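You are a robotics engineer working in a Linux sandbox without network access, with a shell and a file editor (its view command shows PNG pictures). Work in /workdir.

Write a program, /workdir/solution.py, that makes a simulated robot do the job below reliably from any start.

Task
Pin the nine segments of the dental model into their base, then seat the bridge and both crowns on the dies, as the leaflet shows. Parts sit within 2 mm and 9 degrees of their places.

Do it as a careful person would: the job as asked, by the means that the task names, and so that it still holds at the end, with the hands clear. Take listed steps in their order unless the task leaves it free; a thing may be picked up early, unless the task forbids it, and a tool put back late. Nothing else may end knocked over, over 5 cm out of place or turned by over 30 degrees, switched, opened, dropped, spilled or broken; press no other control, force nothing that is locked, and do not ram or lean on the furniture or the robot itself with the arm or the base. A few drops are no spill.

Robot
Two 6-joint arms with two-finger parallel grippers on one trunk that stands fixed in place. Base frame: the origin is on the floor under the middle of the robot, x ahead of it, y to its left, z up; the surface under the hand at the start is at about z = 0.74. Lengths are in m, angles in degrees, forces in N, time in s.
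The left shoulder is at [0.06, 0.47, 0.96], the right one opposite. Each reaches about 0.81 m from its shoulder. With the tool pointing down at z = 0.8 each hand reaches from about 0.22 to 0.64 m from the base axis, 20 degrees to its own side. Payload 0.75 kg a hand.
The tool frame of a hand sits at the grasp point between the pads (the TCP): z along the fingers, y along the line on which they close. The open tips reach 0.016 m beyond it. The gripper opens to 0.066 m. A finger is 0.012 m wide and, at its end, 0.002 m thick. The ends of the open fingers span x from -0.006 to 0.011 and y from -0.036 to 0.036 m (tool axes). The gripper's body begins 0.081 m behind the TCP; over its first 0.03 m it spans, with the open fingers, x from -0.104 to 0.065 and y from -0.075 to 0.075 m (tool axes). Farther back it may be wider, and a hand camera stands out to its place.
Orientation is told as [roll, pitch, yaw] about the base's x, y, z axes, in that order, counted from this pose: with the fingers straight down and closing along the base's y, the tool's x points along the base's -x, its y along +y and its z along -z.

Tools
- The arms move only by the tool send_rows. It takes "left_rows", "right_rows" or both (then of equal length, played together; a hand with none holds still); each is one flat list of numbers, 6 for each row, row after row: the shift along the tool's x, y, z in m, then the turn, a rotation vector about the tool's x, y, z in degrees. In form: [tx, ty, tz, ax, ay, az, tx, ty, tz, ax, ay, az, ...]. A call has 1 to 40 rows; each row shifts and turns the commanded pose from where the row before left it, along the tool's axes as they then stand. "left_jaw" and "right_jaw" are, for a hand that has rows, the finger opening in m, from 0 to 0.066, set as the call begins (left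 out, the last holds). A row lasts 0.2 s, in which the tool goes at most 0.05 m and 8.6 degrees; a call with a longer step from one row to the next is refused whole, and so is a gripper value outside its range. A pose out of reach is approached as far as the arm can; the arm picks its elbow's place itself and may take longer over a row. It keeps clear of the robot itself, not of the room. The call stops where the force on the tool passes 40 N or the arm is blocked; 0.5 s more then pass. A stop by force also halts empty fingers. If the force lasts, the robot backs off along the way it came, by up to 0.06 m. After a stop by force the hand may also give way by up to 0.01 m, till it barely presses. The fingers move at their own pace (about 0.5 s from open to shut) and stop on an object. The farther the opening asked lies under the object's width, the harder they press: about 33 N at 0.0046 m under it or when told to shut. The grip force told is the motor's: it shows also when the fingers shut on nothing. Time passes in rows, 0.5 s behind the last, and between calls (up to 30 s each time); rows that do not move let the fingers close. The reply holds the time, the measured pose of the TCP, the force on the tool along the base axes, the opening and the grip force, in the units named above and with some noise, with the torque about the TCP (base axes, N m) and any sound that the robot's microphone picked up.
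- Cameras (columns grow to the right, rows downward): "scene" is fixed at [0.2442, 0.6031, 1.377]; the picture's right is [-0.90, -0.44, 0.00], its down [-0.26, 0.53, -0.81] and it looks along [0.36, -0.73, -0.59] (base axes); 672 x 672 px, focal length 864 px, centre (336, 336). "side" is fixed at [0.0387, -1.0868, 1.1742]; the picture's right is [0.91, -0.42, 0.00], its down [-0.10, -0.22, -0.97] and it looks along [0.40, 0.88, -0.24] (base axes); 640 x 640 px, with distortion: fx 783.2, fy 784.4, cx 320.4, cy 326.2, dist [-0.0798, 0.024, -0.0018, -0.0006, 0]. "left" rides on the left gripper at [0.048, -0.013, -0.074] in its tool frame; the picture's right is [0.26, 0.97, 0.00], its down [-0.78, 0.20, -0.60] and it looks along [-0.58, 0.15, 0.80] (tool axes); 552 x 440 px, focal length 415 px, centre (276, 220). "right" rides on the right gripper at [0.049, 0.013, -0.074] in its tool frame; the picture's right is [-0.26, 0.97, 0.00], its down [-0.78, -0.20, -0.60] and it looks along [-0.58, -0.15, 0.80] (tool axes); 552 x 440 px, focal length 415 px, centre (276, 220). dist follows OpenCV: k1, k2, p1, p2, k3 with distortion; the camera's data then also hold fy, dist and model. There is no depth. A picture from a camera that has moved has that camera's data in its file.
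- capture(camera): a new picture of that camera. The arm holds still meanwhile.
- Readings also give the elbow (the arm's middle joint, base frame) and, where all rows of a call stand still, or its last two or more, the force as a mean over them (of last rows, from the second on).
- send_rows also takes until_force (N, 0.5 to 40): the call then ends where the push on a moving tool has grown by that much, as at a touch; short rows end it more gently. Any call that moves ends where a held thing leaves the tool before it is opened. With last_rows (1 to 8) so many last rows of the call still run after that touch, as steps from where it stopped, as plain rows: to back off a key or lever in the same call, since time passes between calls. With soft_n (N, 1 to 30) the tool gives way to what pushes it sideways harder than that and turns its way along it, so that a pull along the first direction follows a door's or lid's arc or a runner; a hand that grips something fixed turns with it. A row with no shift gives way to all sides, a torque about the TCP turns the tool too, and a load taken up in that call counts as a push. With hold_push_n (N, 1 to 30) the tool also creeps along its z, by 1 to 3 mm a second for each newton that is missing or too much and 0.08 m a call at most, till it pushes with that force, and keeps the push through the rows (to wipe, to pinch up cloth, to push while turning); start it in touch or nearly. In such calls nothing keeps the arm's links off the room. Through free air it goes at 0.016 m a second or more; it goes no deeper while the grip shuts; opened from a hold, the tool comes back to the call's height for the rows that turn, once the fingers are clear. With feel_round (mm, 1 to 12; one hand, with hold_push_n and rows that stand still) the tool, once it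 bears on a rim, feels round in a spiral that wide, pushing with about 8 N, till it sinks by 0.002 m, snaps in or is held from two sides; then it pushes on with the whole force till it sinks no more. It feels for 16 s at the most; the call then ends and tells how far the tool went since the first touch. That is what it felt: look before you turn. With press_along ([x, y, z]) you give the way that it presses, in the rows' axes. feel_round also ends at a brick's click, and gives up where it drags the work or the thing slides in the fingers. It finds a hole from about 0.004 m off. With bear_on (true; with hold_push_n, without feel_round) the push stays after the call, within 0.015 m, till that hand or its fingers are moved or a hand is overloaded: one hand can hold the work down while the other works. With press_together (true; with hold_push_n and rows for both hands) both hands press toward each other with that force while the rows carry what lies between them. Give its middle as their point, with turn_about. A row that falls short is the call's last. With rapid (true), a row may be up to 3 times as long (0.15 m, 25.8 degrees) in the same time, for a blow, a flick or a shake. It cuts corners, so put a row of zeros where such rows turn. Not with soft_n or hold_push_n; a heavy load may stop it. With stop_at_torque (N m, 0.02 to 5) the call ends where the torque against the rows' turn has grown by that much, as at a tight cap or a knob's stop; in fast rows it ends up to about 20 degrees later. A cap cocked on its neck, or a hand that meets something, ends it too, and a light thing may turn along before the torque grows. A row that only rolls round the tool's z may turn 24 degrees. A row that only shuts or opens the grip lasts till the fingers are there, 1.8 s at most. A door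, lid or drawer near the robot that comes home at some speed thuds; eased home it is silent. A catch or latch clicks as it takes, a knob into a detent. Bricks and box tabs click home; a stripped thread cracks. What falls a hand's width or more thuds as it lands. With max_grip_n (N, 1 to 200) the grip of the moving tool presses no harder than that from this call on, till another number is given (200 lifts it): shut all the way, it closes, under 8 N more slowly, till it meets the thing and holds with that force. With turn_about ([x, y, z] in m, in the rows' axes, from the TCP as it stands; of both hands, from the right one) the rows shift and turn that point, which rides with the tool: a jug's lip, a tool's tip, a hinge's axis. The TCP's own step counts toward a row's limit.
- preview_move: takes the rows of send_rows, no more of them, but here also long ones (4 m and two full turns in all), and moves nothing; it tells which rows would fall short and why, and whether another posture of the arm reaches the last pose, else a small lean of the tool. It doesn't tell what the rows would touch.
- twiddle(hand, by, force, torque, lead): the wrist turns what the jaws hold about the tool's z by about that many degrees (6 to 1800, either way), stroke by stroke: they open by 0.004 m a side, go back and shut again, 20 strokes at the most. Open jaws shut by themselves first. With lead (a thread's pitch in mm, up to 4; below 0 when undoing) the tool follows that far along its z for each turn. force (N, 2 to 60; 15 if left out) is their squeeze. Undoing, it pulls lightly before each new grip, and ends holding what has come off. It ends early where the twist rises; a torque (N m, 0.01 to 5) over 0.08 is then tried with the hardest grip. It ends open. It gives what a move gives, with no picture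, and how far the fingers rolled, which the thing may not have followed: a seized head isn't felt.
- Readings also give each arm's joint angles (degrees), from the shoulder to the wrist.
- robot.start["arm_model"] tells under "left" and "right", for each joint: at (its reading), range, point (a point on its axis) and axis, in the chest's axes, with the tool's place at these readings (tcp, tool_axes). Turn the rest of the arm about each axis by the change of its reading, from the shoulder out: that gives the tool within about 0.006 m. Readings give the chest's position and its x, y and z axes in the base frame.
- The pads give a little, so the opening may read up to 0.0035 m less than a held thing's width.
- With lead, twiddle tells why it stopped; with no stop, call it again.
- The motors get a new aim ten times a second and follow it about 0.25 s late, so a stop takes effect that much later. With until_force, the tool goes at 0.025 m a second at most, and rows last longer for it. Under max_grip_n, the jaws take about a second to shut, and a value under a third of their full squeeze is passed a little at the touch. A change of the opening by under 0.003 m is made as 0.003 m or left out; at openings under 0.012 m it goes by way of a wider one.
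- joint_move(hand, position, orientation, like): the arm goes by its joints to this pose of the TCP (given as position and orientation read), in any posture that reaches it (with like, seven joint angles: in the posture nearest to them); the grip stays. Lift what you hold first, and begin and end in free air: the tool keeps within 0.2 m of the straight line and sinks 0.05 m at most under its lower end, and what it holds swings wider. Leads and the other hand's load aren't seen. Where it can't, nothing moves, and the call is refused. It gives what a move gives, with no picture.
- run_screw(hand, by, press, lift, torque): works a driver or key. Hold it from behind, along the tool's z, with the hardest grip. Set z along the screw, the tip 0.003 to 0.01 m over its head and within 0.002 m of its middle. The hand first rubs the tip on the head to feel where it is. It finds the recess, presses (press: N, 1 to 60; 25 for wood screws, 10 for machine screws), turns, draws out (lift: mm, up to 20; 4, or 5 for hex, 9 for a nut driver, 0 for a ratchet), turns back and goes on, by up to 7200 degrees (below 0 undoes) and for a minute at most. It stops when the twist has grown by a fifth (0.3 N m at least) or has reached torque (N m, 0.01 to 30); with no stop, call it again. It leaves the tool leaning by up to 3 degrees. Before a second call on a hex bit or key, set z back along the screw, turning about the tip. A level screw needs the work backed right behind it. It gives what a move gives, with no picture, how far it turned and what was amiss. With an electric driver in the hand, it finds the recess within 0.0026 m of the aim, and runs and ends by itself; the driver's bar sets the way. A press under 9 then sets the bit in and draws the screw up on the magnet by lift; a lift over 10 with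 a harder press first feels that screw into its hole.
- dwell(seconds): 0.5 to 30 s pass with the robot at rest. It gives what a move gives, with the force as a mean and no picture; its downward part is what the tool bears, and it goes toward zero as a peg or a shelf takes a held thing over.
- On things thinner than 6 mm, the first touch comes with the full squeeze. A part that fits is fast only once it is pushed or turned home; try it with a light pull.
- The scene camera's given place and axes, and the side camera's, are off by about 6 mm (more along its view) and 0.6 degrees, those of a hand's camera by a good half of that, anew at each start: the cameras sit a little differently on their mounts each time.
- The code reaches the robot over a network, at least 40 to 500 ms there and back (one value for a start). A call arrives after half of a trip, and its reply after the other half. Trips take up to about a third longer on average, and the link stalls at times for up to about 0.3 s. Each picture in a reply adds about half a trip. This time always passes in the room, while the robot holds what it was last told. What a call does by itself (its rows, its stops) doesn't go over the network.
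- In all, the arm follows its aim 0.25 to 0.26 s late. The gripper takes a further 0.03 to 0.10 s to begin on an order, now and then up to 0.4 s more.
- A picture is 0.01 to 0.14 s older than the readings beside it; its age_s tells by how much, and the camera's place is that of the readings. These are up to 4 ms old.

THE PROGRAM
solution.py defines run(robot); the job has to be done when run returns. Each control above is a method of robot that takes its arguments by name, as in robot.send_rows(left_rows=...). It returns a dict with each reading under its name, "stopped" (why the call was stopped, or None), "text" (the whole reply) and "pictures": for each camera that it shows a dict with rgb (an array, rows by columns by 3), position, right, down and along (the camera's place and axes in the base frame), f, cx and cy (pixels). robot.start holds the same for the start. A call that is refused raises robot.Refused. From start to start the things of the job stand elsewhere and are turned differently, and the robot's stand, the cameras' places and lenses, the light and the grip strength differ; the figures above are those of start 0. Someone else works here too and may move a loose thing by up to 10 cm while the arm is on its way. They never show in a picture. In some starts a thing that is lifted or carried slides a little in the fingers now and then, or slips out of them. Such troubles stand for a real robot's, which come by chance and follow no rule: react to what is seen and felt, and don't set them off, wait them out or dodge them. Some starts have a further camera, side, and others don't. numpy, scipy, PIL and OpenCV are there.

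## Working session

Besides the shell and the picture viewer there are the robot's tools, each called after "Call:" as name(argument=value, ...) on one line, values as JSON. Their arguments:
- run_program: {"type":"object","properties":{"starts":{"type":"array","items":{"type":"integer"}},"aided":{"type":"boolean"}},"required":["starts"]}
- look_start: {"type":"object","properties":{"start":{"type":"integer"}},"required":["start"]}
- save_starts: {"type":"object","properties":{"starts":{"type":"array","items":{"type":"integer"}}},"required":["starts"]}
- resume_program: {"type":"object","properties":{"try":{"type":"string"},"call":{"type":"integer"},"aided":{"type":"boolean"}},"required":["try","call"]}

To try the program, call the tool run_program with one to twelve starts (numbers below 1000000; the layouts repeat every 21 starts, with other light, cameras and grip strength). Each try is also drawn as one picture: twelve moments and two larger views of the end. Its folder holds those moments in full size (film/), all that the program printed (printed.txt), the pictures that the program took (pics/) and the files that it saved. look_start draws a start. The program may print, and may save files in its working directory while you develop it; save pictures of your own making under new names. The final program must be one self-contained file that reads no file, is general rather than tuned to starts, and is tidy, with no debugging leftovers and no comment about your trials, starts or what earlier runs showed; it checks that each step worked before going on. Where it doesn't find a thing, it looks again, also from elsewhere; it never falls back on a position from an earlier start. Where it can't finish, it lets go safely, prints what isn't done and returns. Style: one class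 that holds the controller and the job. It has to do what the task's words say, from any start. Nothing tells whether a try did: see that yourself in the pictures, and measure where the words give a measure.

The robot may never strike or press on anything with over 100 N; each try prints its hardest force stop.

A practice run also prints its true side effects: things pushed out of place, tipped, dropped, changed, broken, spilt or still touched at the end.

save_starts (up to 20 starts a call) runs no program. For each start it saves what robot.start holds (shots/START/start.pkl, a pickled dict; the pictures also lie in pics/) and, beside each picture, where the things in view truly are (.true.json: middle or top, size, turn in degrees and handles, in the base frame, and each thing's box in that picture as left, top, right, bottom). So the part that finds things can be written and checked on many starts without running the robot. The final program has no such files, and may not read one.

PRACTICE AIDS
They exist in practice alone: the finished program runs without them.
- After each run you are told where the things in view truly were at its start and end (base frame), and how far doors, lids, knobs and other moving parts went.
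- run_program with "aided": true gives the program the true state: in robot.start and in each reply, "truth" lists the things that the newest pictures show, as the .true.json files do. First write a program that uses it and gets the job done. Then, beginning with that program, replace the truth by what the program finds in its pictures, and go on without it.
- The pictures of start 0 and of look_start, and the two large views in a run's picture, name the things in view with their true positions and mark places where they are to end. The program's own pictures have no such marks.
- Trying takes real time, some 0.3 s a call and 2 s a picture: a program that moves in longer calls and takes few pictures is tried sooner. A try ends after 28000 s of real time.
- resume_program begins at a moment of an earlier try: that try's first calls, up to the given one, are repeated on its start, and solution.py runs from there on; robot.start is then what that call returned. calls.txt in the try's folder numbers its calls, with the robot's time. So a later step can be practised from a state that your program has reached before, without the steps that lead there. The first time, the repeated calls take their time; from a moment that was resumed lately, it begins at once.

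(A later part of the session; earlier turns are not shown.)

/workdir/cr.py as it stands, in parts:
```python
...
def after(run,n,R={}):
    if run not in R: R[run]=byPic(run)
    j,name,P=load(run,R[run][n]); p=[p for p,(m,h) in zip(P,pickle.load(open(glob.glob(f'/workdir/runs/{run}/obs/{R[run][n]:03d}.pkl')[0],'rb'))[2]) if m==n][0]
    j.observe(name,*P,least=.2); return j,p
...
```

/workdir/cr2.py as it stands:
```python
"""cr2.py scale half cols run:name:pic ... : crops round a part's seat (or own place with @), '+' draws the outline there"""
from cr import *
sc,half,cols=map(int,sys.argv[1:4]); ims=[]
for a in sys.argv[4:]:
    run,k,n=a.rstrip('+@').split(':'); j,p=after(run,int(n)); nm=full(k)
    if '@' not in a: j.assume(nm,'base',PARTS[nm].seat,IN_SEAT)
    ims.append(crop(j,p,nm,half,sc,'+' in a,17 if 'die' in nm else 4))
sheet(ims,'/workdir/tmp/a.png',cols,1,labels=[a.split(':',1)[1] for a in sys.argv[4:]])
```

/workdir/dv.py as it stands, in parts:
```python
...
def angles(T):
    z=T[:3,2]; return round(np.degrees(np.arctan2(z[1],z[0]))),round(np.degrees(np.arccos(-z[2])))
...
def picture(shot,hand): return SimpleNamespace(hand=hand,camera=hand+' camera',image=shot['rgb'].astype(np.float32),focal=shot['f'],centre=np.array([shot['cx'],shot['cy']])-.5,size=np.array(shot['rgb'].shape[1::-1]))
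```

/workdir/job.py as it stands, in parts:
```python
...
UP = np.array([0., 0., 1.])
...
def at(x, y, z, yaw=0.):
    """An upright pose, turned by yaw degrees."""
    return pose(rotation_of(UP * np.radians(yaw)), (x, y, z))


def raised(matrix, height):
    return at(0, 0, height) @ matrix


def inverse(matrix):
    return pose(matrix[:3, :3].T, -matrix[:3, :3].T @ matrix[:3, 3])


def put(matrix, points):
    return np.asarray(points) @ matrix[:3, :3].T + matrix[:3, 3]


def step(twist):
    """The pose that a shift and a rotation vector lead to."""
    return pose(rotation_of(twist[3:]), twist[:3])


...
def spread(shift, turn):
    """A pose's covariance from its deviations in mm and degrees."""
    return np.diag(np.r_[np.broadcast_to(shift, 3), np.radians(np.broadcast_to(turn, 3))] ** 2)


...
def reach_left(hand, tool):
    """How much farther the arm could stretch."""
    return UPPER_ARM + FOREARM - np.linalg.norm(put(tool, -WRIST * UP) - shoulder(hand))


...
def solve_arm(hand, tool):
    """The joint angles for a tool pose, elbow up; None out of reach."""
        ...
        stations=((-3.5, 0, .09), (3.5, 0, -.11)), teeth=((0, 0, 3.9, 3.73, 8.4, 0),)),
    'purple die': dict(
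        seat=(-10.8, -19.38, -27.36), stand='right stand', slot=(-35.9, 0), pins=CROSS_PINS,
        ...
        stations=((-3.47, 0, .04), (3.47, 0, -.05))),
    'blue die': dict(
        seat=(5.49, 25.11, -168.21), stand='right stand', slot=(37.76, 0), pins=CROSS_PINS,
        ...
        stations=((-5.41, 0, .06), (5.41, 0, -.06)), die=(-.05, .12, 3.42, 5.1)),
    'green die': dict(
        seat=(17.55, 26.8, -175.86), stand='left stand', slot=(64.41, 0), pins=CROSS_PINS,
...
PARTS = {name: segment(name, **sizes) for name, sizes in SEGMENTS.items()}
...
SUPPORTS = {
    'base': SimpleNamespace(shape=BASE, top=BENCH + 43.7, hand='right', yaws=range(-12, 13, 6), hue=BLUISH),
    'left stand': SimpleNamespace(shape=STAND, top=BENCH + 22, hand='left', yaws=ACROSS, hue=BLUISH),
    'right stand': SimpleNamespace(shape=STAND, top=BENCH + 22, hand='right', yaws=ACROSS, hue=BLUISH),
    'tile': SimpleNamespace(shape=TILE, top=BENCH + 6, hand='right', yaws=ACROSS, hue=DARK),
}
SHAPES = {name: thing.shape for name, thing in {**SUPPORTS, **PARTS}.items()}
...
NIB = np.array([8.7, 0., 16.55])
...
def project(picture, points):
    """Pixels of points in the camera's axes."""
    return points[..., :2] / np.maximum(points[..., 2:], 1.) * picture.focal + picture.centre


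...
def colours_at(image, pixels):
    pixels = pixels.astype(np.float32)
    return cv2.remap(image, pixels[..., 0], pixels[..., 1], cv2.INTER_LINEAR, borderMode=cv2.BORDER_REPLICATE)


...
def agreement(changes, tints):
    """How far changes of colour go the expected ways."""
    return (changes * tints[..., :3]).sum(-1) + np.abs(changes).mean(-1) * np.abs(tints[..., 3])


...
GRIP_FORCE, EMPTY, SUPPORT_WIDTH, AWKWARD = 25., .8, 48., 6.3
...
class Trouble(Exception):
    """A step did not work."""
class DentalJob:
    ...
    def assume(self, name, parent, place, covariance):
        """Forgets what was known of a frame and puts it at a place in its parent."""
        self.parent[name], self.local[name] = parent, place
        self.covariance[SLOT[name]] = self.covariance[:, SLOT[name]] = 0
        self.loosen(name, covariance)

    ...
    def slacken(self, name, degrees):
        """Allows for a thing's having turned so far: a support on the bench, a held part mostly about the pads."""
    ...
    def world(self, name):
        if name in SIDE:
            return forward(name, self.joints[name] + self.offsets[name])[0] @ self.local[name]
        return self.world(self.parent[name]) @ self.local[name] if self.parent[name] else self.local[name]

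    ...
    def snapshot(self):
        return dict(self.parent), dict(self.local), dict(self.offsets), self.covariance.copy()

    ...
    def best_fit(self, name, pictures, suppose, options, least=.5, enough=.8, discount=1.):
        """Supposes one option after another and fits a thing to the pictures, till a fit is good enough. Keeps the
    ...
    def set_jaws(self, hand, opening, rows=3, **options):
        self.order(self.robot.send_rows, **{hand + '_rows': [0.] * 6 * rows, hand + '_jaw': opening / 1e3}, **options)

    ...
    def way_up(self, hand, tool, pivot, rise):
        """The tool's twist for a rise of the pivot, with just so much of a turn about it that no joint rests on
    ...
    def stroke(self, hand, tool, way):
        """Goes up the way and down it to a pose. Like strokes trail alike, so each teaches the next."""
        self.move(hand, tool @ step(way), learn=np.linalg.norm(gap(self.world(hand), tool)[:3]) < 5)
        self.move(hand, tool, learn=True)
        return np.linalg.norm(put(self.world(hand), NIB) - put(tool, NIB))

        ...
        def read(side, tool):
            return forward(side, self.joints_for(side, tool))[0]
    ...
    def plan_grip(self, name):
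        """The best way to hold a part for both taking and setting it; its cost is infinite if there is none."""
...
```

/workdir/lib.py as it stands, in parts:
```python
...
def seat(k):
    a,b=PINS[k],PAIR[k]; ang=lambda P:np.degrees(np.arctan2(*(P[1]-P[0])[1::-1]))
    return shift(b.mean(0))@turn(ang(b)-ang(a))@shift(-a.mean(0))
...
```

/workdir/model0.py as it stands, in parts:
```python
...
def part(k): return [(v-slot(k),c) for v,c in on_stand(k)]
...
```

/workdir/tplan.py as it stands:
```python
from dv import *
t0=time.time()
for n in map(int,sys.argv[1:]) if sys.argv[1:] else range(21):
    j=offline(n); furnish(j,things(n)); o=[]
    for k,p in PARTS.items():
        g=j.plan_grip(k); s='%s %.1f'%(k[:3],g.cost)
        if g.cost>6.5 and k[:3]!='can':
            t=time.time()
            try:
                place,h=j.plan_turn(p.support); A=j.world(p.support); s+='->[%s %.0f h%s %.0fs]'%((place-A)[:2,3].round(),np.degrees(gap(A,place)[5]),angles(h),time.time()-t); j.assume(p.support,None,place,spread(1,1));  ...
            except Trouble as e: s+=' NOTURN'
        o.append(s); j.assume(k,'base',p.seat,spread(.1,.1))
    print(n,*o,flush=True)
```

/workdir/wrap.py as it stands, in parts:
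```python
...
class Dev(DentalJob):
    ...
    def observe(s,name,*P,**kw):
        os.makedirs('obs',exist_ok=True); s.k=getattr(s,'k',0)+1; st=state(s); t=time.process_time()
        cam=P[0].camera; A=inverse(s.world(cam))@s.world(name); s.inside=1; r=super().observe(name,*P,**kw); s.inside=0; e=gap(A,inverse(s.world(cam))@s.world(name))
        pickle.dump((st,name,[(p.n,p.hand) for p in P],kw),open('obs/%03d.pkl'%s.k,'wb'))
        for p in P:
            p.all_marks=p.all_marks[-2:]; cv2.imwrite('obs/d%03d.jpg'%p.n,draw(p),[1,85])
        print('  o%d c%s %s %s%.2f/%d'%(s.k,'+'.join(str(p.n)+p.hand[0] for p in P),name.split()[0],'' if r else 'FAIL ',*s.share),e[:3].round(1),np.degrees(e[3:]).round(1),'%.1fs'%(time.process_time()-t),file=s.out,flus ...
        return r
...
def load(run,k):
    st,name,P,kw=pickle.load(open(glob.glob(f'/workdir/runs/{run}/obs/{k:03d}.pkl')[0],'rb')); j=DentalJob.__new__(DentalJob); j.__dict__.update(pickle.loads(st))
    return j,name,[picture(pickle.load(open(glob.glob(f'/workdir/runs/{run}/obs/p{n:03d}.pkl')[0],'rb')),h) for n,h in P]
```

View /workdir/tmp/a.png

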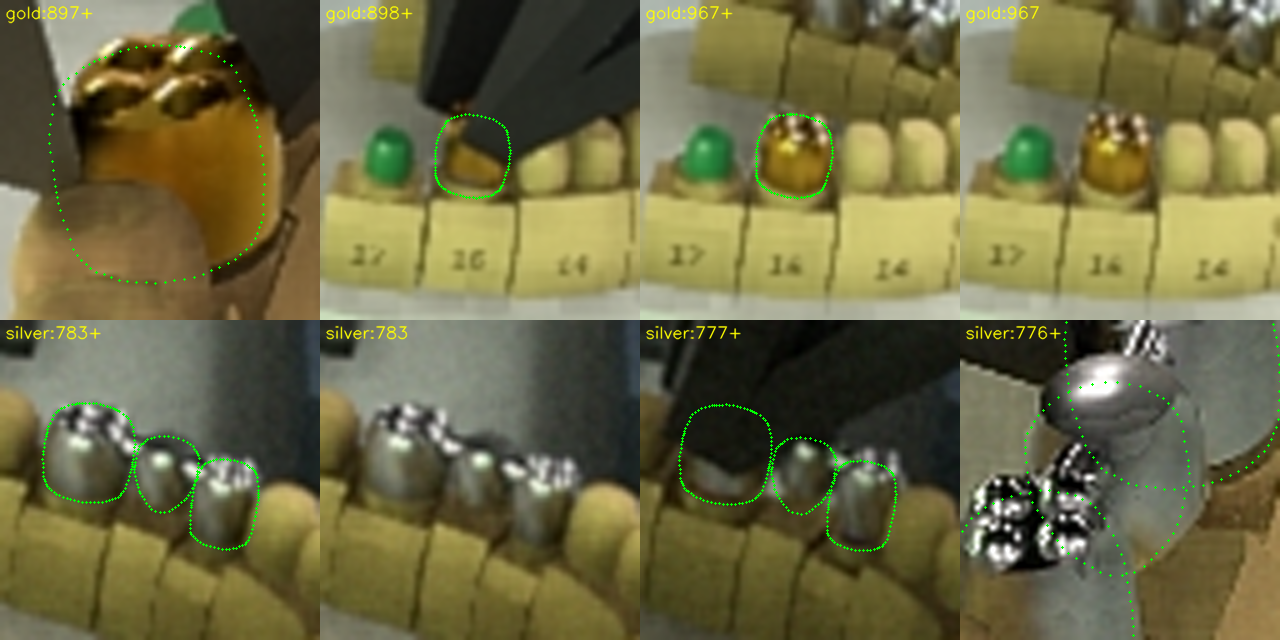

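```bash
cd /workdir && python3 - <<'E'
from wrap import *
import job
j,name,P=load('039_start20',177); 
j0,_,P0=load('039_start20',176); j0.observe(name,*P0); plan=j0.plan_grip('green die'); j.observe(name,*P)
T=j.world('green die')@plan.grip; print(plan.cost,angles(T),reach_left('left',T),reach_left('left',T@inverse(j.local['left'])),np.degrees(solve_arm('left',T)),np.degrees(j.offsets['left']))
S=j.world('base')@PARTS['green die'].seat@plan.grip; print(angles(S),reach_left('left',S),np.degrees(solve_arm('left',S)))
way=j.way_up('left',T,put(T,NIB),7*UP); print(way[:3],np.degrees(way[3:]),reach_left('left',raised(T,4)@step(way)))
E
python3 tplan.py 2>&1 | tail -24 | cut -c1-200
```

```text
6.2443203726299705 (32, 49) 19.212875010354082 17.26936592619188 [ 51.5   67.7   40.24 -51.56  73.69  99.22] [ 0.74  0.32 -0.29 -1.29 -0.31  0.35]
(-91, 50) 18.215964096871858 [ 32.27  66.09  39.48  52.02  56.05 -81.76]
0 fro 3.9 can 5.1 pur 2.6 pre 2.1 bar 3.3 blu 1.6 red 2.8 gre inf->[[-22.  22.] -20 h(0, 35) 2s]3.9 bac 1.6 sil 2.3 gol 2.2 whi 2.6
1 fro 3.5 can 5.1 pur 2.6 pre 2.1 bar 3.3 blu 1.6 red 6.5->[[-22.   0.] 10 h(0, 25) 2s]3.1 gre 2.1 bac 1.6 sil 2.3 gol 1.6 whi 1.9
2 fro 3.5 can 5.0 pur 2.6 pre 2.1 bar 3.3 blu 1.6 red 3.1 gre 2.4 bac 1.6 sil 3.0 gol 1.6 whi 1.9
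3 fro 3.5 can 5.1 pur 2.6 pre 2.1 bar 3.3 blu 1.6 red 2.8 gre 2.0 bac 1.6 sil 2.3 gol 1.8 whi 1.9
4 fro 4.1 can 5.0 pur 2.6 pre 2.1 bar 3.3 blu 1.6 red 2.8 gre 3.9 bac 1.6 sil 2.3 gol 2.5 whi 2.4
5 fro 3.6 can 5.0 pur 2.6 pre 2.1 bar 3.3 blu 1.6 red 2.8 gre 2.8 bac 1.6 sil 2.2 gol 1.5 whi 1.9
6 fro 5.1 can 5.0 pur 2.6 pre 2.1 bar 3.3 blu 1.6 red 2.8 gre 2.2 bac 1.6 sil 2.2 gol 1.5 whi 1.9
7 fro 3.5 can 5.0 pur 2.6 pre 2.1 bar 3.3 blu 1.6 red 2.8 gre 2.0 bac 1.6 sil 2.3 gol 2.1 whi 2.4
8 fro 3.5 can 5.1 pur 2.8 pre 2.1 bar 3.3 blu 1.6 red 3.4 gre 2.0 bac 1.6 sil 4.1 gol 1.5 whi 1.9
9 fro 3.6 can 5.0 pur 2.6 pre 2.1 bar 3.3 blu 1.6 red 2.8 gre 5.0 bac 1.6 sil 2.7 gol 1.7 whi 1.9
10 fro 3.5 can 5.0 pur 2.8 pre 2.1 bar 3.3 blu 1.6 red 2.8 gre 2.0 bac 1.6 sil 2.3 gol 2.2 whi 2.9
11 fro 4.2 can 5.0 pur 2.6 pre 2.1 bar 3.3 blu 1.6 red 2.8 gre 5.2 bac 1.6 sil 2.3 gol 2.0 whi 2.9
12 fro 3.9 can 5.0 pur 2.6 pre 2.1 bar 3.3 blu 1.6 red 2.8 gre 2.6 bac 1.6 sil 2.3 gol 1.7 whi 1.9
13 fro 3.5 can 5.0 pur 2.6 pre 2.1 bar 3.3 blu 1.6 red 2.8 gre 3.1 bac 1.6 sil 2.4 gol 1.6 whi 2.1
14 fro 4.4 can 5.0 pur 2.6 pre 2.1 bar 3.3 blu 1.6 red 2.8 gre 2.2 bac 1.6 sil 2.3 gol 2.6 whi 3.8
15 fro 4.6 can 5.0 pur 2.6 pre 2.5 bar 3.4 blu 1.6 red 2.8 gre 3.9 bac 1.6 sil 3.5 gol 1.6 whi 1.9
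16 fro 5.1 can 5.0 pur 2.6 pre 2.1 bar 3.3 blu 1.6 red 2.8 gre 2.1 bac 1.6 sil 2.2 gol 1.7 whi 1.9
17 fro 3.5 can 5.0 pur 2.6 pre 2.1 bar 3.3 blu 1.6 red 2.9 gre 2.4 bac 1.6 sil 2.3 gol 1.7 whi 1.9
18 fro 3.5 can 5.1 pur 2.6 pre 2.1 bar 3.3 blu 1.6 red 3.0 gre 2.0 bac 1.6 sil 2.3 gol 2.1 whi 2.0
19 fro 3.5 can 5.0 pur 2.6 pre 2.1 bar 3.3 blu 1.6 red 2.8 gre 2.0 bac 1.6 sil 2.2 gol 2.6 whi inf->[[-22.   0.] -20 h(0, 15) 1s]2.2
20 fro 4.0 can 5.1 pur 2.6 pre 2.1 bar 3.3 blu 1.6 red 2.8 gre 6.6->[[-22.  22.] -20 h(0, 25) 1s]3.1 bac 1.6 sil 2.2 gol 1.6 whi 1.9Traceback (most recent call last):
  File "<stdin>", line 7, in <module>
  File "/workdir/job.py", line 868, in way_up
    least = np.abs(ways @ np.linalg.inv(forward(hand, self.joints_for(hand, tool))[1]).T / DECISIVE).min(1)
                                                      ~~~~~~~~~~~~~~~^^^^^^^^^^^^
  File "/workdir/job.py", line 794, in joints_for
    raise Trouble(f'a pose is out of the {hand} arm\'s reach')
job.Trouble: a pose is out of the left arm's reach
```

```bash
cd /workdir && python3 - <<'E'
import pickle
s=pickle.load(open('shots/12/start.pkl','rb'))
m=s['arm_model']['left']
print([ (j['range']) for j in (m['joints'] if isinstance(m,dict) and 'joints' in m else m)])
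E
cat tplan.py; cat sheet.py; ls shots/0/pics; python3 -c "
import json
for t in json.load(open('/workdir/shots/0/pics/000_scene.true.json'))['things'] if 0 else []: print(t)
import glob
f=glob.glob('/workdir/shots/0/pics/*scene*.true.json')[0]
d=json.load(open(f)); print(d.keys()); print(d['things'][9]); print(d['things'][0])"
```

```text
from dv import *
t0=time.time()
for n in map(int,sys.argv[1:]) if sys.argv[1:] else range(21):
    j=offline(n); furnish(j,things(n)); o=[]
    for k,p in PARTS.items():
        g=j.plan_grip(k); s='%s %.1f'%(k[:3],g.cost)
        if g.cost>6.5 and k[:3]!='can':
            t=time.time()
            try:
                place,h=j.plan_turn(p.support); A=j.world(p.support); s+='->[%s %.0f h%s %.0fs]'%((place-A)[:2,3].round(),np.degrees(gap(A,place)[5]),angles(h),time.time()-t); j.assume(p.support,None,place,spread(1,1)); s+='%.1f'%j.plan_grip(k).cost
            except Trouble as e: s+=' NOTURN'
        o.append(s); j.assume(k,'base',p.seat,spread(.1,.1))
    print(n,*o,flush=True)
import cv2,numpy as np,sys,os
def sheet(files,out,cols=3,scale=1.0,rot=True,labels=None):
    ims=[]
    for i,f in enumerate(files):
        im=cv2.imread(f) if isinstance(f,str) else f.copy()
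        if rot: im=np.ascontiguousarray(im[::-1,::-1])
        if scale!=1: im=cv2.resize(im,None,fx=scale,fy=scale,interpolation=cv2.INTER_CUBIC if scale>1 else cv2.INTER_AREA)
        lab=labels[i] if labels else (os.path.basename(f)[:-4] if isinstance(f,str) else str(i))
        cv2.putText(im,lab,(5,18),0,0.55,(0,255,255),1,cv2.LINE_AA); ims.append(im)
    h=max(i.shape[0] for i in ims);w=max(i.shape[1] for i in ims)
    ims=[cv2.copyMakeBorder(i,0,h-i.shape[0],0,w-i.shape[1],0) for i in ims]
    while len(ims)%cols: ims.append(np.zeros_like(ims[0]))
    cv2.imwrite(out,np.vstack([np.hstack(ims[i:i+cols]) for i in range(0,len(ims),cols)]))
if __name__=='__main__':
    sheet(sys.argv[4:],sys.argv[1],int(sys.argv[2]),float(sys.argv[3]))
000_left.json
000_left.png
000_left.true.json
000_right.json
000_right.png
000_right.true.json
000_scene.json
000_scene.png
000_scene.true.json
000_side.json
000_side.png
000_side.true.json
dict_keys(['time_s', 'things'])
{'name': 'gold crown', 'centre': [0.598, -0.21, 0.75], 'size': [0.01, 0.01, 0.008], 'yaw': -87.0, 'tilt': 0, 'foot_top_z': [0.746, 0.754], 'box': [360, 318, 368, 327]}
{'name': 'front teeth segment', 'centre': [0.59, 0.203, 0.768], 'size': [0.042, 0.02, 0.034], 'yaw': -57.0, 'tilt': 0, 'foot_top_z': [0.751, 0.785], 'box': [170, 521, 194, 571]}Traceback (most recent call last):
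  File "<stdin>", line 4, in <module>
TypeError: string indices must be integers, not 'str'
```

```bash
cd /workdir && python3 - <<'E'
import pickle
s=pickle.load(open('shots/12/start.pkl','rb'))
m=s['arm_model']['left']; print(m.keys()); print(m.get('range'))
E
```

```text
dict_keys(['at', 'range', 'point', 'axis', 'slides', 'tcp', 'tool_axes'])
[[-175.0, 175.0], [-104.0, 70.0], [0.0, 0.0], [2.0, 178.0], [-175.0, 175.0], [-105.0, 126.0], [-175.0, 175.0]]
```

```bash
cd /workdir && cat > ed.py <<'E'
class Ed:
    def __enter__(s): s.t=open('job.py').read(); return s
    def __exit__(s,e,*a):
        if e is None: open('job.py','w').write(s.t)
    def rep(s,a,b):
        assert s.t.count(a)==1,(s.t.count(a),a); s.t=s.t.replace(a,b)
    def between(s,a,b,new):
        assert s.t.count(a)==1,(s.t.count(a),a); i=s.t.index(a); k=s.t.index(b,i+1); s.t=s.t[:i]+new+s.t[k:]
E
python3 - <<'E'
from ed import Ed
with Ed() as e:
    e.rep("[-100, 68]","[-100, 69.5]")
    e.between("            if joints is None or joints[2] - self.offsets","        return cost",'''            if joints is None:
                return np.inf
            _, upper, bend, _, wrist, roll = np.degrees(joints - self.offsets[hand])
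            if upper > 67 or bend < 18 or abs(roll) > 160:
                return np.inf
            cost = max(cost, 60 / reach_left(hand, tool) + max(0., 25 - wrist) / 4 + max(0., upper - 63) / 3)
''')
    e.rep('''        extra = 0.
        for _ in range(7):
            for _ in range(5):
                if self.stroke(hand, raised(self.world(name) @ plan.grip, extra), way) < .75:
                    break
''','''        extra, allowance = 0., np.zeros(3)
        for _ in range(7):
            for _ in range(5):
                if self.stroke(hand, at(*allowance + extra * UP) @ self.world(name) @ plan.grip, way) < .75:
                    break
''')
    e.rep('''                self.set_jaws(hand, plan.wide)
                self.slacken(name, 2)
''','''                self.set_jaws(hand, plan.wide)
                self.slacken(name, 2)
            allowance = np.clip(allowance - .5 * miss, -1, 1)
''')
    e.rep('''    def best_fit(self, name, pictures, suppose, options, least=.5, enough=.8, discount=1.):
        """Supposes one option after another and fits a thing to the pictures, till a fit is good enough. Keeps the
        best fit, counting later ones at a discount, and returns its share."""
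        before = self.snapshot()
        best = 0., 0., before
''','''    def best_fit(self, name, pictures, suppose, options, least=.5, enough=.8, handicap=0.):
        """Supposes one option after another and fits a thing to the pictures, till a fit is good enough. Keeps the
        best fit, giving later ones a handicap, and returns its share."""
        before = self.snapshot()
        best = -np.inf, 0., before
''')
    e.rep('''            if share * discount ** number > best[0]:
                best = share * discount ** number, share, self.snapshot()
''','''            if share and share - handicap * number > best[0]:
                best = share - handicap * number, share, self.snapshot()
''')
    e.rep('''        limits = dict(least=.4, enough=.6, discount=.85) if name in SUPPORTS else dict(discount=.955)
        return self.best_fit(name, pictures, lambda degrees: self.slacken(name, degrees), (0, 5, 14), **limits)
''','''        if name in SUPPORTS:
            limits = dict(least=.4, enough=.6, handicap=.09)
        else:
            limits = dict(least=.3, enough=.7, handicap=.08) if PARTS[name].dies else dict(handicap=.035)
        return self.best_fit(name, pictures, lambda degrees: self.slacken(name, degrees), (0, 5, 14), **limits)

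    def stump_shows(self, die, picture):
        """Tells whether the colour of a die's stump is seen where a crown should hide it."""
        shape, camera = SHAPES[die], self.world(picture.camera)
        points = put(self.world(die), (shape.points[shape.owners == len(shape.solids) - 1] + shape.solids[-1].centre) / 2)
        colours = np.log(colours_at(picture.image, project(picture, put(inverse(camera), points))[None])[0] + 10)
        return np.mean(agreement(colours - colours.mean(1, keepdims=True), np.array(shape.solids[-1].tint)) > .55) > .3
''')
    e.between("        guesses = [(part.seat, spread((.5, .5, 2), 2))","        twist = gap",'''        guesses = [(part.seat, spread((.4, .4, .6), 1.5)), (last, spread((1, 1, 3), 4 * part.give)),
                   (last, spread(3, 12 * part.give))]
        limits = dict(least=.25, enough=.6, handicap=.25) if part.dies else dict(handicap=.07)
        if (not self.best_fit(name, pictures, lambda guess: self.assume(name, 'base', *guess), guesses, **limits)
                or any(self.stump_shows(die, *pictures) for die in part.dies)):
            raise Trouble(f'the {name} is not to be seen at its seat')
''')
    e.rep("GRIP_FORCE, EMPTY, SUPPORT_WIDTH, AWKWARD = 25., .8, 48., 6.3","GRIP_FORCE, EMPTY, SUPPORT_WIDTH, AWKWARD = 25., .8, 48., 6.")
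E
python3 tplan.py 0 1 4 9 11 15 19 20 2>&1 | cut -c1-200
python3 - <<'E'
from cr import *
import job
for run,n,dies in (('039_start1',967,['blue die','green die','red die','purple die']),('039_start0',783,['blue die','green die','red die','purple die']),('039_start0',757,['blue die','green die','red die','purple die'])):
    j,p=after(run,n)
    for d in dies:
        shape=SHAPES[d]; points = put(j.world(d), (shape.points[shape.owners == len(shape.solids) - 1] + shape.solids[-1].centre) / 2)
        c=np.log(colours_at(p.image, project(p, put(inverse(j.world(p.camera)), points))[None])[0] + 10)
        print(run,n,d,j.stump_shows(d,p),np.percentile(agreement(c-c.mean(1,keepdims=True),np.array(shape.solids[-1].tint)),[10,50,70,90]))
E
```

```text
0 fro 3.9 can 5.1 pur 2.6 pre 2.1 bar 3.3 blu 1.6 red 2.8 gre inf->[[-22.  22.] -20 h(0, 35) 1s]3.9 bac 1.6 sil 2.3 gol 2.2 whi 2.7
1 fro 3.5 can 5.1 pur 2.6 pre 2.1 bar 3.3 blu 1.6 red inf->[[-22.   0.] 10 h(0, 25) 3s]3.1 gre 2.1 bac 1.6 sil 2.3 gol 1.6 whi 1.9
4 fro 4.1 can 5.0 pur 2.6 pre 2.1 bar 3.3 blu 1.6 red 2.8 gre 3.9 bac 1.6 sil 2.3 gol 2.5 whi 2.4
9 fro 3.6 can 5.0 pur 2.6 pre 2.1 bar 3.3 blu 1.6 red 2.8 gre 5.2 bac 1.6 sil 2.7 gol 1.7 whi 1.9
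11 fro 4.2 can 5.0 pur 2.6 pre 2.1 bar 3.3 blu 1.6 red 2.8 gre 7.7->[[-22.  22.] -20 h(0, 25) 1s]2.8 bac 1.6 sil 2.3 gol 2.0 whi 2.9
15 fro 4.6 can 5.0 pur 2.6 pre 2.5 bar 3.4 blu 1.6 red 2.8 gre 3.9 bac 1.6 sil 3.5 gol 1.6 whi 1.9
19 fro 3.5 can 5.0 pur 2.6 pre 2.1 bar 3.3 blu 1.6 red 2.8 gre 2.0 bac 1.6 sil 2.2 gol 2.7 whi inf->[[-22.   0.] -20 h(0, 15) 1s]2.2
20 fro 4.0 can 5.1 pur 2.6 pre 2.1 bar 3.3 blu 1.6 red 2.8 gre inf->[[-22.  22.] -20 h(0, 25) 1s]3.1 bac 1.6 sil 2.2 gol 1.6 whi 1.9
039_start1 967 blue die False [-1.42 -1.19 -1.16 -1.12]
039_start1 967 green die True [0.51 0.75 0.8  0.83]
039_start1 967 red die False [-0.02  0.03  0.08  0.15]
039_start1 967 purple die False [-0.25 -0.17 -0.14 -0.12]
039_start0 783 blue die True [0.44 0.71 0.75 0.78]
039_start0 783 green die True [0.54 0.86 0.88 0.91]
039_start0 783 red die False [0.01 0.08 0.14 0.18]
039_start0 783 purple die False [-0.28 -0.22 -0.17 -0.14]
039_start0 757 blue die True [0.42 0.72 0.78 0.81]
039_start0 757 green die True [0.52 0.88 0.91 0.94]
039_start0 757 red die True [0.61 1.03 1.12 1.19]
039_start0 757 purple die False [0.19 0.33 0.45 0.48]
```

```bash
cd /workdir && sed -i 's/np.array(shape.solids\[-1\].tint)) > .55) > .3/np.array(shape.solids[-1].tint)) > .3) > .4/' job.py && grep -n "tint)) > .3" job.py | cut -c1-60
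```

```text
736:        return np.mean(agreement(colours - colours.mean(
```

Call:
run_program(starts=[9,11,14,16,17,18,20,40], aided=true)

```text
start 9: the program ran to its end; ended at 1177 s after 1082 calls; force stops 0; side effects: none; picture: runs/040_start9/film.png
truly, at the start (base frame, m): front teeth segment middle [0.444, 0.137, 0.768], turned -55.0 degrees; canine segment middle [0.468, 0.097, 0.768], turned -55.0 degrees; premolar segment middle [0.393, -0.132, 0.768], turned -66.0 degrees; blue die middle [0.437, -0.232, 0.767], turned -66.0 degrees; green die middle [0.488, 0.069, 0.767], turned -55.0 degrees; purple die middle [0.407, -0.164, 0.767], turned -66.0 degrees; bare ridge segment middle [0.45, -0.263, 0.763], turned -66.0 degrees; red die middle [0.414, 0.175, 0.767], turned -55.0 degrees; back molar segment middle [0.422, -0.197, 0.767], turned -66.0 degrees; gold crown middle [0.596, -0.22, 0.75], turned -100.0 degrees; white crown middle [0.58, -0.308, 0.75], turned -100.0 degrees; silver bridge middle [0.589, -0.264, 0.75], turned -10.0 degrees; die stand middle [0.422, -0.197, 0.751], turned -66.0 degrees; die stand middle [0.451, 0.122, 0.751], turned -55.0 degrees; mixing tile middle [0.588, -0.264, 0.743], turned -100.0 degrees
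truly, at the end (base frame, m): front teeth segment middle [0.517, -0.033, 0.79], turned -75.0 degrees; canine segment middle [0.523, -0.015, 0.79], turned -143.0 degrees; premolar segment middle [0.533, -0.009, 0.79], turned -157.0 degrees; blue die middle [0.546, -0.005, 0.789], turned -168.0 degrees; green die middle [0.559, -0.003, 0.789], turned -176.0 degrees; purple die middle [0.53, -0.05, 0.789], turned -27.0 degrees; bare ridge segment middle [0.537, -0.053, 0.785], turned -19.0 degrees; red die middle [0.546, -0.056, 0.789], turned -12.0 degrees; back molar segment middle [0.56, -0.057, 0.789], turned -3.0 degrees; gold crown middle [0.546, -0.005, 0.803], turned -172.0 degrees; white crown middle [0.558, -0.003, 0.803], turned -176.0 degrees; silver bridge middle [0.539, -0.053, 0.803], turned -19.0 degrees; die stand middle [0.45, 0.123, 0.751], turned -55.0 degrees; die stand middle [0.421, -0.198, 0.751], turned -66.0 degrees; mixing tile middle [0.588, -0.264, 0.743], turned -100.0 degrees
All twelve parts are seated. cpu 135

start 11: the program ran to its end; ended at 443 s after 399 calls; force stops 0; side effects: none; picture: runs/040_start11/film.png
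truly, at the start (base frame, m): front teeth segment middle [0.536, 0.199, 0.768], turned -53.0 degrees; canine segment middle [0.561, 0.16, 0.768], turned -53.0 degrees; premolar segment middle [0.417, -0.104, 0.768], turned -85.0 degrees; blue die middle [0.426, -0.213, 0.767], turned -85.0 degrees; green die middle [0.582, 0.133, 0.767], turned -53.0 degrees; purple die middle [0.42, -0.139, 0.767], turned -85.0 degrees; bare ridge segment middle [0.429, -0.246, 0.763], turned -85.0 degrees; red die middle [0.504, 0.237, 0.767], turned -53.0 degrees; back molar segment middle [0.423, -0.175, 0.767], turned -85.0 degrees; gold crown middle [0.513, -0.133, 0.75], turned -66.0 degrees; white crown middle [0.55, -0.215, 0.75], turned -66.0 degrees; silver bridge middle [0.532, -0.174, 0.75], turned 24.0 degrees; die stand middle [0.423, -0.175, 0.751], turned -85.0 degrees; mixing tile middle [0.531, -0.174, 0.743], turned -66.0 degrees; die stand middle [0.543, 0.185, 0.751], turned -53.0 degrees
truly, at the end (base frame, m): front teeth segment middle [0.517, -0.033, 0.79], turned -75.0 degrees; canine segment middle [0.523, -0.015, 0.79], turned -144.0 degrees; premolar segment middle [0.533, -0.009, 0.79], turned -155.0 degrees; blue die middle [0.352, -0.227, 0.745], turned 34.0 degrees; green die middle [0.581, 0.133, 0.767], turned -53.0 degrees; purple die middle [0.53, -0.05, 0.789], turned -27.0 degrees; bare ridge segment middle [0.419, -0.162, 0.765], turned 15.0 degrees; red die middle [0.504, 0.237, 0.767], turned -53.0 degrees; back molar segment middle [0.417, -0.193, 0.767], turned -77.0 degrees; gold crown middle [0.513, -0.133, 0.75], turned -66.0 degrees; white crown middle [0.55, -0.215, 0.75], turned -66.0 degrees; silver bridge middle [0.532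, -0.174, 0.75], turned 24.0 degrees; die stand middle [0.417, -0.192, 0.751], turned -77.0 degrees; die stand middle [0.542, 0.186, 0.751], turned -53.0 degrees; mixing tile middle [0.531, -0.174, 0.743], turned -66.0 degrees
Not done: bare ridge segment, blue die, red die, green die, back molar segment, silver bridge, gold crown, white crown. cpu 51

start 14: the program ran to its end; ended at 886 s after 725 calls; force stops 0; side effects: none; picture: runs/040_start14/film.png
truly, at the start (base frame, m): front teeth segment middle [0.433, 0.151, 0.768], turned -85.0 degrees; canine segment middle [0.434, 0.105, 0.768], turned -85.0 degrees; premolar segment middle [0.452, -0.143, 0.768], turned -63.0 degrees; blue die middle [0.502, -0.24, 0.767], turned -63.0 degrees; green die middle [0.437, 0.07, 0.767], turned -85.0 degrees; purple die middle [0.468, -0.175, 0.767], turned -63.0 degrees; bare ridge segment middle [0.518, -0.27, 0.763], turned -63.0 degrees; red die middle [0.425, 0.2, 0.767], turned -85.0 degrees; back molar segment middle [0.485, -0.207, 0.767], turned -63.0 degrees; gold crown middle [0.596, -0.201, 0.75], turned -78.0 degrees; white crown middle [0.614, -0.289, 0.75], turned -78.0 degrees; silver bridge middle [0.606, -0.244, 0.75], turned 12.0 degrees; die stand middle [0.431, 0.135, 0.751], turned -85.0 degrees; die stand middle [0.485, -0.206, 0.751], turned -63.0 degrees; mixing tile middle [0.605, -0.245, 0.743], turned -78.0 degrees; leaflet middle [0.768, 0.02, 0.873], turned -86.0 degrees
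truly, at the end (base frame, m): front teeth segment middle [0.517, -0.033, 0.79], turned -75.0 degrees; canine segment middle [0.523, -0.015, 0.79], turned -143.0 degrees; premolar segment middle [0.533, -0.009, 0.79], turned -160.0 degrees; blue die middle [0.546, -0.005, 0.789], turned -168.0 degrees; green die middle [0.525, 0.187, 0.747], turned 130.0 degrees; purple die middle [0.53, -0.05, 0.789], turned -27.0 degrees; bare ridge segment middle [0.537, -0.053, 0.786], turned -19.0 degrees; red die middle [0.546, -0.056, 0.789], turned -12.0 degrees; back molar segment middle [0.484, -0.207, 0.767], turned -63.0 degrees; gold crown middle [0.596, -0.201, 0.75], turned -78.0 degrees; white crown middle [0.614, -0.289, 0.75], turned -78.0 degrees; silver bridge middle [0.606, -0.244, 0.75], turned 12.0 degrees; die stand middle [0.43, 0.136, 0.751], turned -85.0 degrees; die stand middle [0.484, -0.207, 0.751], turned -63.0 degrees; mixing tile middle [0.605, -0.245, 0.743], turned -78.0 degrees
Not done: green die, back molar segment, silver bridge, gold crown, white crown. cpu 96

start 16: the program ran to its end; ended at 854 s after 932 calls; force stops 0; side effects: none; picture: runs/040_start16/film.png
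truly, at the start (base frame, m): front teeth segment middle [0.399, 0.176, 0.768], turned -77.0 degrees; canine segment middle [0.407, 0.129, 0.768], turned -77.0 degrees; premolar segment middle [0.455, -0.173, 0.768], turned -73.0 degrees; blue die middle [0.487, -0.277, 0.767], turned -73.0 degrees; green die middle [0.414, 0.096, 0.767], turned -77.0 degrees; purple die middle [0.466, -0.207, 0.767], turned -73.0 degrees; bare ridge segment middle [0.497, -0.309, 0.763], turned -73.0 degrees; red die middle [0.385, 0.222, 0.767], turned -77.0 degrees; back molar segment middle [0.476, -0.241, 0.767], turned -73.0 degrees; gold crown middle [0.639, -0.211, 0.75], turned -125.0 degrees; white crown middle [0.587, -0.284, 0.75], turned -125.0 degrees; silver bridge middle [0.614, -0.248, 0.75], turned -35.0 degrees; die stand middle [0.4, 0.159, 0.751], turned -77.0 degrees; die stand middle [0.476, -0.241, 0.751], turned -73.0 degrees; mixing tile middle [0.613, -0.247, 0.743], turned -125.0 degrees
truly, at the end (base frame, m): front teeth segment middle [0.517, -0.034, 0.79], turned -75.0 degrees; canine segment middle [0.523, -0.015, 0.79], turned -144.0 degrees; premolar segment middle [0.533, -0.009, 0.79], turned -158.0 degrees; blue die middle [0.546, -0.005, 0.789], turned -168.0 degrees; green die middle [0.558, -0.003, 0.789], turned -176.0 degrees; purple die middle [0.53, -0.05, 0.789], turned -27.0 degrees; bare ridge segment middle [0.537, -0.053, 0.785], turned -19.0 degrees; red die middle [0.546, -0.056, 0.789], turned -12.0 degrees; back molar segment middle [0.56, -0.058, 0.789], turned -3.0 degrees; gold crown middle [0.546, -0.005, 0.803], turned -170.0 degrees; white crown middle [0.557, -0.002, 0.803], turned -175.0 degrees; silver bridge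 middle [0.539, -0.053, 0.803], turned -20.0 degrees; die stand middle [0.399, 0.159, 0.751], turned -77.0 degrees; die stand middle [0.475, -0.241, 0.751], turned -73.0 degrees; mixing tile middle [0.613, -0.247, 0.743], turned -125.0 degrees
All twelve parts are seated. cpu 108

start 17: the program ran to its end; ended at 755 s after 686 calls; force stops 0; side effects: none; picture: runs/040_start17/film.png
truly, at the start (base frame, m): front teeth segment middle [0.534, 0.167, 0.768], turned -95.0 degrees; canine segment middle [0.526, 0.12, 0.768], turned -95.0 degrees; premolar segment middle [0.478, -0.121, 0.768], turned -93.0 degrees; blue die middle [0.473, -0.23, 0.767], turned -93.0 degrees; green die middle [0.523, 0.086, 0.767], turned -95.0 degrees; purple die middle [0.476, -0.156, 0.767], turned -93.0 degrees; bare ridge segment middle [0.471, -0.264, 0.763], turned -93.0 degrees; red die middle [0.535, 0.215, 0.767], turned -95.0 degrees; back molar segment middle [0.475, -0.192, 0.767], turned -93.0 degrees; gold crown middle [0.604, -0.188, 0.75], turned -112.0 degrees; white crown middle [0.571, -0.272, 0.75], turned -112.0 degrees; silver bridge middle [0.588, -0.23, 0.75], turned -22.0 degrees; die stand middle [0.529, 0.151, 0.751], turned -95.0 degrees; die stand middle [0.475, -0.192, 0.751], turned -93.0 degrees; mixing tile middle [0.588, -0.23, 0.743], turned -112.0 degrees
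truly, at the end (base frame, m): front teeth segment middle [0.517, -0.033, 0.79], turned -75.0 degrees; canine segment middle [0.523, -0.014, 0.79], turned -144.0 degrees; premolar segment middle [0.533, -0.009, 0.79], turned -157.0 degrees; blue die middle [0.546, -0.005, 0.789], turned -168.0 degrees; green die middle [0.648, -0.008, 0.747], turned 94.0 degrees; purple die middle [0.53, -0.05, 0.789], turned -27.0 degrees; bare ridge segment middle [0.537, -0.053, 0.785], turned -19.0 degrees; red die middle [0.546, -0.055, 0.789], turned -13.0 degrees; back molar segment middle [0.474, -0.193, 0.767], turned -93.0 degrees; gold crown middle [0.604, -0.188, 0.75], turned -112.0 degrees; white crown middle [0.571, -0.272, 0.75], turned -112.0 degrees; silver bridge middle [0.588, -0.23, 0.75], turned -22.0 degrees; die stand middle [0.474, -0.193, 0.751], turned -93.0 degrees; die stand middle [0.528, 0.151, 0.751], turned -94.0 degrees; mixing tile middle [0.588, -0.23, 0.743], turned -112.0 degrees
Not done: green die, back molar segment, silver bridge, gold crown, white crown. cpu 79

start 18: the program ran to its end; ended at 1041 s after 940 calls; force stops 0; side effects: none; picture: runs/040_start18/film.png
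truly, at the start (base frame, m): front teeth segment middle [0.502, 0.168, 0.768], turned -108.0 degrees; canine segment middle [0.484, 0.125, 0.768], turned -108.0 degrees; premolar segment middle [0.409, -0.156, 0.768], turned -61.0 degrees; blue die middle [0.462, -0.252, 0.767], turned -61.0 degrees; green die middle [0.474, 0.092, 0.767], turned -108.0 degrees; purple die middle [0.426, -0.187, 0.767], turned -61.0 degrees; bare ridge segment middle [0.478, -0.281, 0.763], turned -61.0 degrees; red die middle [0.514, 0.215, 0.767], turned -108.0 degrees; back molar segment middle [0.444, -0.219, 0.767], turned -61.0 degrees; gold crown middle [0.623, -0.176, 0.75], turned -106.0 degrees; white crown middle [0.598, -0.262, 0.75], turned -106.0 degrees; silver bridge middle [0.611, -0.219, 0.75], turned -16.0 degrees; die stand middle [0.494, 0.154, 0.751], turned -108.0 degrees; die stand middle [0.444, -0.219, 0.751], turned -61.0 degrees; mixing tile middle [0.611, -0.219, 0.743], turned -106.0 degrees
truly, at the end (base frame, m): front teeth segment middle [0.517, -0.033, 0.79], turned -75.0 degrees; canine segment middle [0.523, -0.015, 0.79], turned -144.0 degrees; premolar segment middle [0.533, -0.009, 0.79], turned -157.0 degrees; blue die middle [0.546, -0.004, 0.789], turned -168.0 degrees; green die middle [0.558, -0.003, 0.789], turned -176.0 degrees; purple die middle [0.53, -0.05, 0.789], turned -27.0 degrees; bare ridge segment middle [0.537, -0.053, 0.785], turned -19.0 degrees; red die middle [0.546, -0.055, 0.789], turned -12.0 degrees; back molar segment middle [0.56, -0.058, 0.789], turned -5.0 degrees; gold crown middle [0.546, -0.005, 0.803], turned -169.0 degrees; white crown middle [0.557, -0.003, 0.803], turned -176.0 degrees; silver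 bridge middle [0.538, -0.053, 0.803], turned -19.0 degrees; die stand middle [0.442, -0.219, 0.751], turned -61.0 degrees; die stand middle [0.493, 0.154, 0.751], turned -109.0 degrees; mixing tile middle [0.611, -0.219, 0.743], turned -106.0 degrees
All twelve parts are seated. cpu 116

start 20: the program ran to its end; ended at 975 s after 969 calls; force stops 0; side effects: none; picture: runs/040_start20/film.png
truly, at the start (base frame, m): front teeth segment middle [0.513, 0.165, 0.768], turned -53.0 degrees; canine segment middle [0.538, 0.125, 0.768], turned -53.0 degrees; premolar segment middle [0.427, -0.087, 0.768], turned -101.0 degrees; blue die middle [0.406, -0.194, 0.767], turned -101.0 degrees; green die middle [0.558, 0.098, 0.767], turned -53.0 degrees; purple die middle [0.42, -0.121, 0.767], turned -101.0 degrees; bare ridge segment middle [0.4, -0.227, 0.763], turned -101.0 degrees; red die middle [0.481, 0.202, 0.767], turned -53.0 degrees; back molar segment middle [0.414, -0.157, 0.767], turned -101.0 degrees; gold crown middle [0.567, -0.154, 0.75], turned -114.0 degrees; white crown middle [0.531, -0.237, 0.75], turned -114.0 degrees; silver bridge middle [0.55, -0.196, 0.75], turned -24.0 degrees; die stand middle [0.414, -0.157, 0.751], turned -101.0 degrees; die stand middle [0.52, 0.15, 0.751], turned -53.0 degrees; mixing tile middle [0.549, -0.195, 0.743], turned -114.0 degrees
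truly, at the end (base frame, m): front teeth segment middle [0.517, -0.033, 0.79], turned -75.0 degrees; canine segment middle [0.523, -0.015, 0.79], turned -143.0 degrees; premolar segment middle [0.533, -0.009, 0.79], turned -157.0 degrees; blue die middle [0.546, -0.005, 0.789], turned -168.0 degrees; green die middle [0.558, -0.003, 0.789], turned -176.0 degrees; purple die middle [0.53, -0.05, 0.789], turned -27.0 degrees; bare ridge segment middle [0.537, -0.053, 0.785], turned -19.0 degrees; red die middle [0.546, -0.056, 0.789], turned -12.0 degrees; back molar segment middle [0.56, -0.058, 0.789], turned -3.0 degrees; gold crown middle [0.546, -0.004, 0.803], turned -168.0 degrees; white crown middle [0.557, -0.003, 0.803], turned -176.0 degrees; silver bridge middle [0.539, -0.053, 0.803], turned -19.0 degrees; die stand middle [0.413, -0.157, 0.751], turned -101.0 degrees; die stand middle [0.5, 0.173, 0.751], turned -73.0 degrees; mixing tile middle [0.549, -0.195, 0.743], turned -114.0 degrees
All twelve parts are seated. cpu 115

start 40: the program ran to its end; ended at 960 s after 973 calls; force stops 0; side effects: none; picture: runs/040_start40/film.png
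truly, at the start (base frame, m): front teeth segment middle [0.417, 0.172, 0.768], turned -107.0 degrees; canine segment middle [0.4, 0.129, 0.768], turned -107.0 degrees; premolar segment middle [0.457, -0.164, 0.768], turned -83.0 degrees; blue die middle [0.47, -0.273, 0.767], turned -83.0 degrees; green die middle [0.39, 0.096, 0.767], turned -107.0 degrees; purple die middle [0.461, -0.199, 0.767], turned -83.0 degrees; bare ridge segment middle [0.474, -0.306, 0.763], turned -83.0 degrees; red die middle [0.429, 0.22, 0.767], turned -107.0 degrees; back molar segment middle [0.465, -0.235, 0.767], turned -83.0 degrees; gold crown middle [0.55, -0.192, 0.75], turned -59.0 degrees; white crown middle [0.597, -0.269, 0.75], turned -59.0 degrees; silver bridge middle [0.574, -0.23, 0.75], turned 31.0 degrees; die stand middle [0.41, 0.158, 0.751], turned -107.0 degrees; die stand middle [0.466, -0.235, 0.751], turned -83.0 degrees; mixing tile middle [0.573, -0.23, 0.743], turned -59.0 degrees; leaflet middle [0.75, 0.101, 0.873], turned -74.0 degrees
truly, at the end (base frame, m): front teeth segment middle [0.517, -0.034, 0.79], turned -75.0 degrees; canine segment middle [0.523, -0.015, 0.79], turned -143.0 degrees; premolar segment middle [0.533, -0.009, 0.79], turned -158.0 degrees; blue die middle [0.546, -0.005, 0.789], turned -168.0 degrees; green die middle [0.558, -0.003, 0.789], turned -176.0 degrees; purple die middle [0.53, -0.05, 0.789], turned -27.0 degrees; bare ridge segment middle [0.537, -0.053, 0.785], turned -19.0 degrees; red die middle [0.546, -0.056, 0.789], turned -12.0 degrees; back molar segment middle [0.56, -0.058, 0.789], turned -5.0 degrees; gold crown middle [0.546, -0.005, 0.803], turned -169.0 degrees; white crown middle [0.557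, -0.003, 0.803], turned -177.0 degrees; silver bridge middle [0.538, -0.053, 0.803], turned -19.0 degrees; die stand middle [0.408, 0.159, 0.751], turned -107.0 degrees; die stand middle [0.463, -0.235, 0.751], turned -83.0 degrees; mixing tile middle [0.55, -0.229, 0.743], turned -78.0 degrees; leaflet middle [0.75, 0.101, 0.873], turned -74.0 degrees
All twelve parts are seated. cpu 126
```

```bash
cd /workdir; python3 sm.py 040 | sed -E 's/  o[0-9]+ c[0-9]+[lr] [a-z]+ FAIL [^s]*s ?//g; s/\(array\(//g; s/<## moved [0-9]+ (left|right) stand[^>]*> (<## moved)/\2/g' | cut -c1-700
```

```text
040_start11 
   bare@336 g g w13.2/15.0 <## moved 362 blue die [ 426., -213.,  767.]), -85.0) -> [ 425. -213.  774.] -85.0 4> <## moved 362 back molar segment [ 423., -175.,  767.]), -85.0) -> [ 421. -176.  773.] -85.0 4> <## moved 362 right stand [ 423., -175.,  751.]), -85.0) -> [ 422. -176.  756.] -85.0 4> <## moved 363 blue die [ 425., -213.,  774.]), -85.0) -> [ 424. -213.  789.] -82.0 11> <## moved 363 back molar segment [ 421., -176.,  773.]), -85.0) -> [ 419. -176.  783.] -82.0 11> <## moved 363 right stand [ 422., -176.,  756.]), -85.0) -> [ 421. -179.  767.] -82.0 11> <## moved 367 blue die [ 425., -213.,  789.]), -82.0) -> [ 406. -261.  799.] 20.0 147> <## moved 367 back molar segment [ 420., 
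   ok: fr1/1 ca1/1 pu1/1 pr2/1
040_start14 
   green@598 g w4.9/6.4 <!! 633 joint_move {'stopped': 'stopped (left hand): the held thing left the tool; the commanded pose is now th> <Trying again: a move was stopped (stopped (left hand): the held thing left the tool; the commanded pose is now> <Trying again: the green die is not where it was.> <Trying again: the green die is not where it was.> <Trying again: the green die is not where it was.> <Trying again: the green die is not where it was.> <Trying again: the green die is not where it was.> <Giving up: the green die could not be fitted.>
   ok: fr2/1 ca1/1 pu1/1 pr3/1 ba1/1 bl3/1 re2/2
040_start16
   ok: fr1/1 ca1/1 pu3/1 pr2/1 ba2/1 bl1/1 re1/1 gr3/2 ba2/1 si3/1 go1/1 wh1/1
040_start17 
   green@543 g g w4.9/6.4 <!! 590 joint_move {'stopped': 'stopped (left hand): the held thing left the tool; the commanded pose is now th> <Trying again: a move was stopped (stopped (left hand): the held thing left the tool; the commanded pose is now> <Trying again: the green die is not where it was.> <Trying again: the green die is not where it was.> <Trying again: the green die is not where it was.> <Trying again: the green die is not where it was.> <Trying again: the green die is not where it was.> <Giving up: the green die could not be fitted.> a1..
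   ok: fr1/1 ca1/1 pu1/1 pr1/1 ba1/1 bl2/1 re3/1
040_start18
   ok: fr1/1 ca1/1 pu1/1 pr2/1 ba3/1 bl1/1 re1/1 gr1/1 ba3/1 si1/1 go2/1 wh1/1
040_start20 
   green@589 <## turning left stand 594> <## moved 605 left stand [521., 151., 751.]), -53.0) -> [515. 155. 751.] -58.0 0> <## moved 606 left stand [515., 155., 751.]), -58.0) -> [510. 162. 751.] -63.0 0> <## moved 607 left stand [510., 162., 751.]), -63.0) -> [505. 168. 751.] -68.0 0> <## moved 608 left stand [505., 168., 751.]), -68.0) -> [500. 173. 751.] -73.0 0> g w5.0/6.3 | a5(0.5,-0.1) e-1.1 e-3.5 IN(-0.2,-0.1) r1.9 rel3.6 S[-0.1 -0.1 -0.1|-1 0 0]
   ok: fr2/1 ca1/1 pu2/1 pr1/1 ba1/1 bl1/1 re1/1 ba2/1 si1/1 go1/1 wh1/1
040_start40
   white@869 <## turning tile 874> <## moved 887 tile [ 572., -231.,  744.]), -59.0) -> [ 567. -230.  743.] -63.0 0> <## moved 888 tile [ 567., -230.,  743.]), -63.0) -> [ 562. -229.  743.] -68.0 0> <## moved 889 tile [ 562., -229.,  743.]), -68.0) -> [ 555. -229.  743.] -74.0 0> <## moved 890 tile [ 555., -229.,  743.]), -74.0) -> [ 551. -229.  743.] -78.0 0> g w8.7/10.1 | a4(-0.1,0.2) e-1.6 IN(0.8,-0.0) r0.0 rel1.4 S[0.1 0.5 0.0|-0 -0 0]
   ok: fr1/2 ca1/1 pu2/1 pr1/1 ba2/2 bl1/1 re1/1 gr1/1 ba1/1 si1/1 go2/1
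040_start9
   silver@745 g w9.1/10.1 <!! 775 joint_move {'stopped': 'stopped (right hand): the held thing left the tool; the commanded pose is now t> <Trying again: a move was stopped (stopped (right hand): the held thing left the tool; the commanded pose is no> <Trying again: the silver bridge is not where it was.> <Trying again: the silver bridge is not where it was.> g w9.1/10.1 | a4(0.2,0.0) e-5.0 IN(-0.1,-1.1) r0.0 rel0.3 S[0.0 0.0 0.1|0 0 0]
   gold@882 g g g g w9.0/10.1 | a7(-0.3,0.1) e-1.1 e-1.1 | a4(0.1,-0.0) e-3.1 IN(1.2,-0.2) r0.0 rel2.0 S[-0.5 0.1 -0.4|0 -0 0]
   ok: fr1/1 ca1/1 pu1/1 pr1/1 ba3/1 bl1/2 re3/1 gr1/1 ba3/1 wh1/1
```

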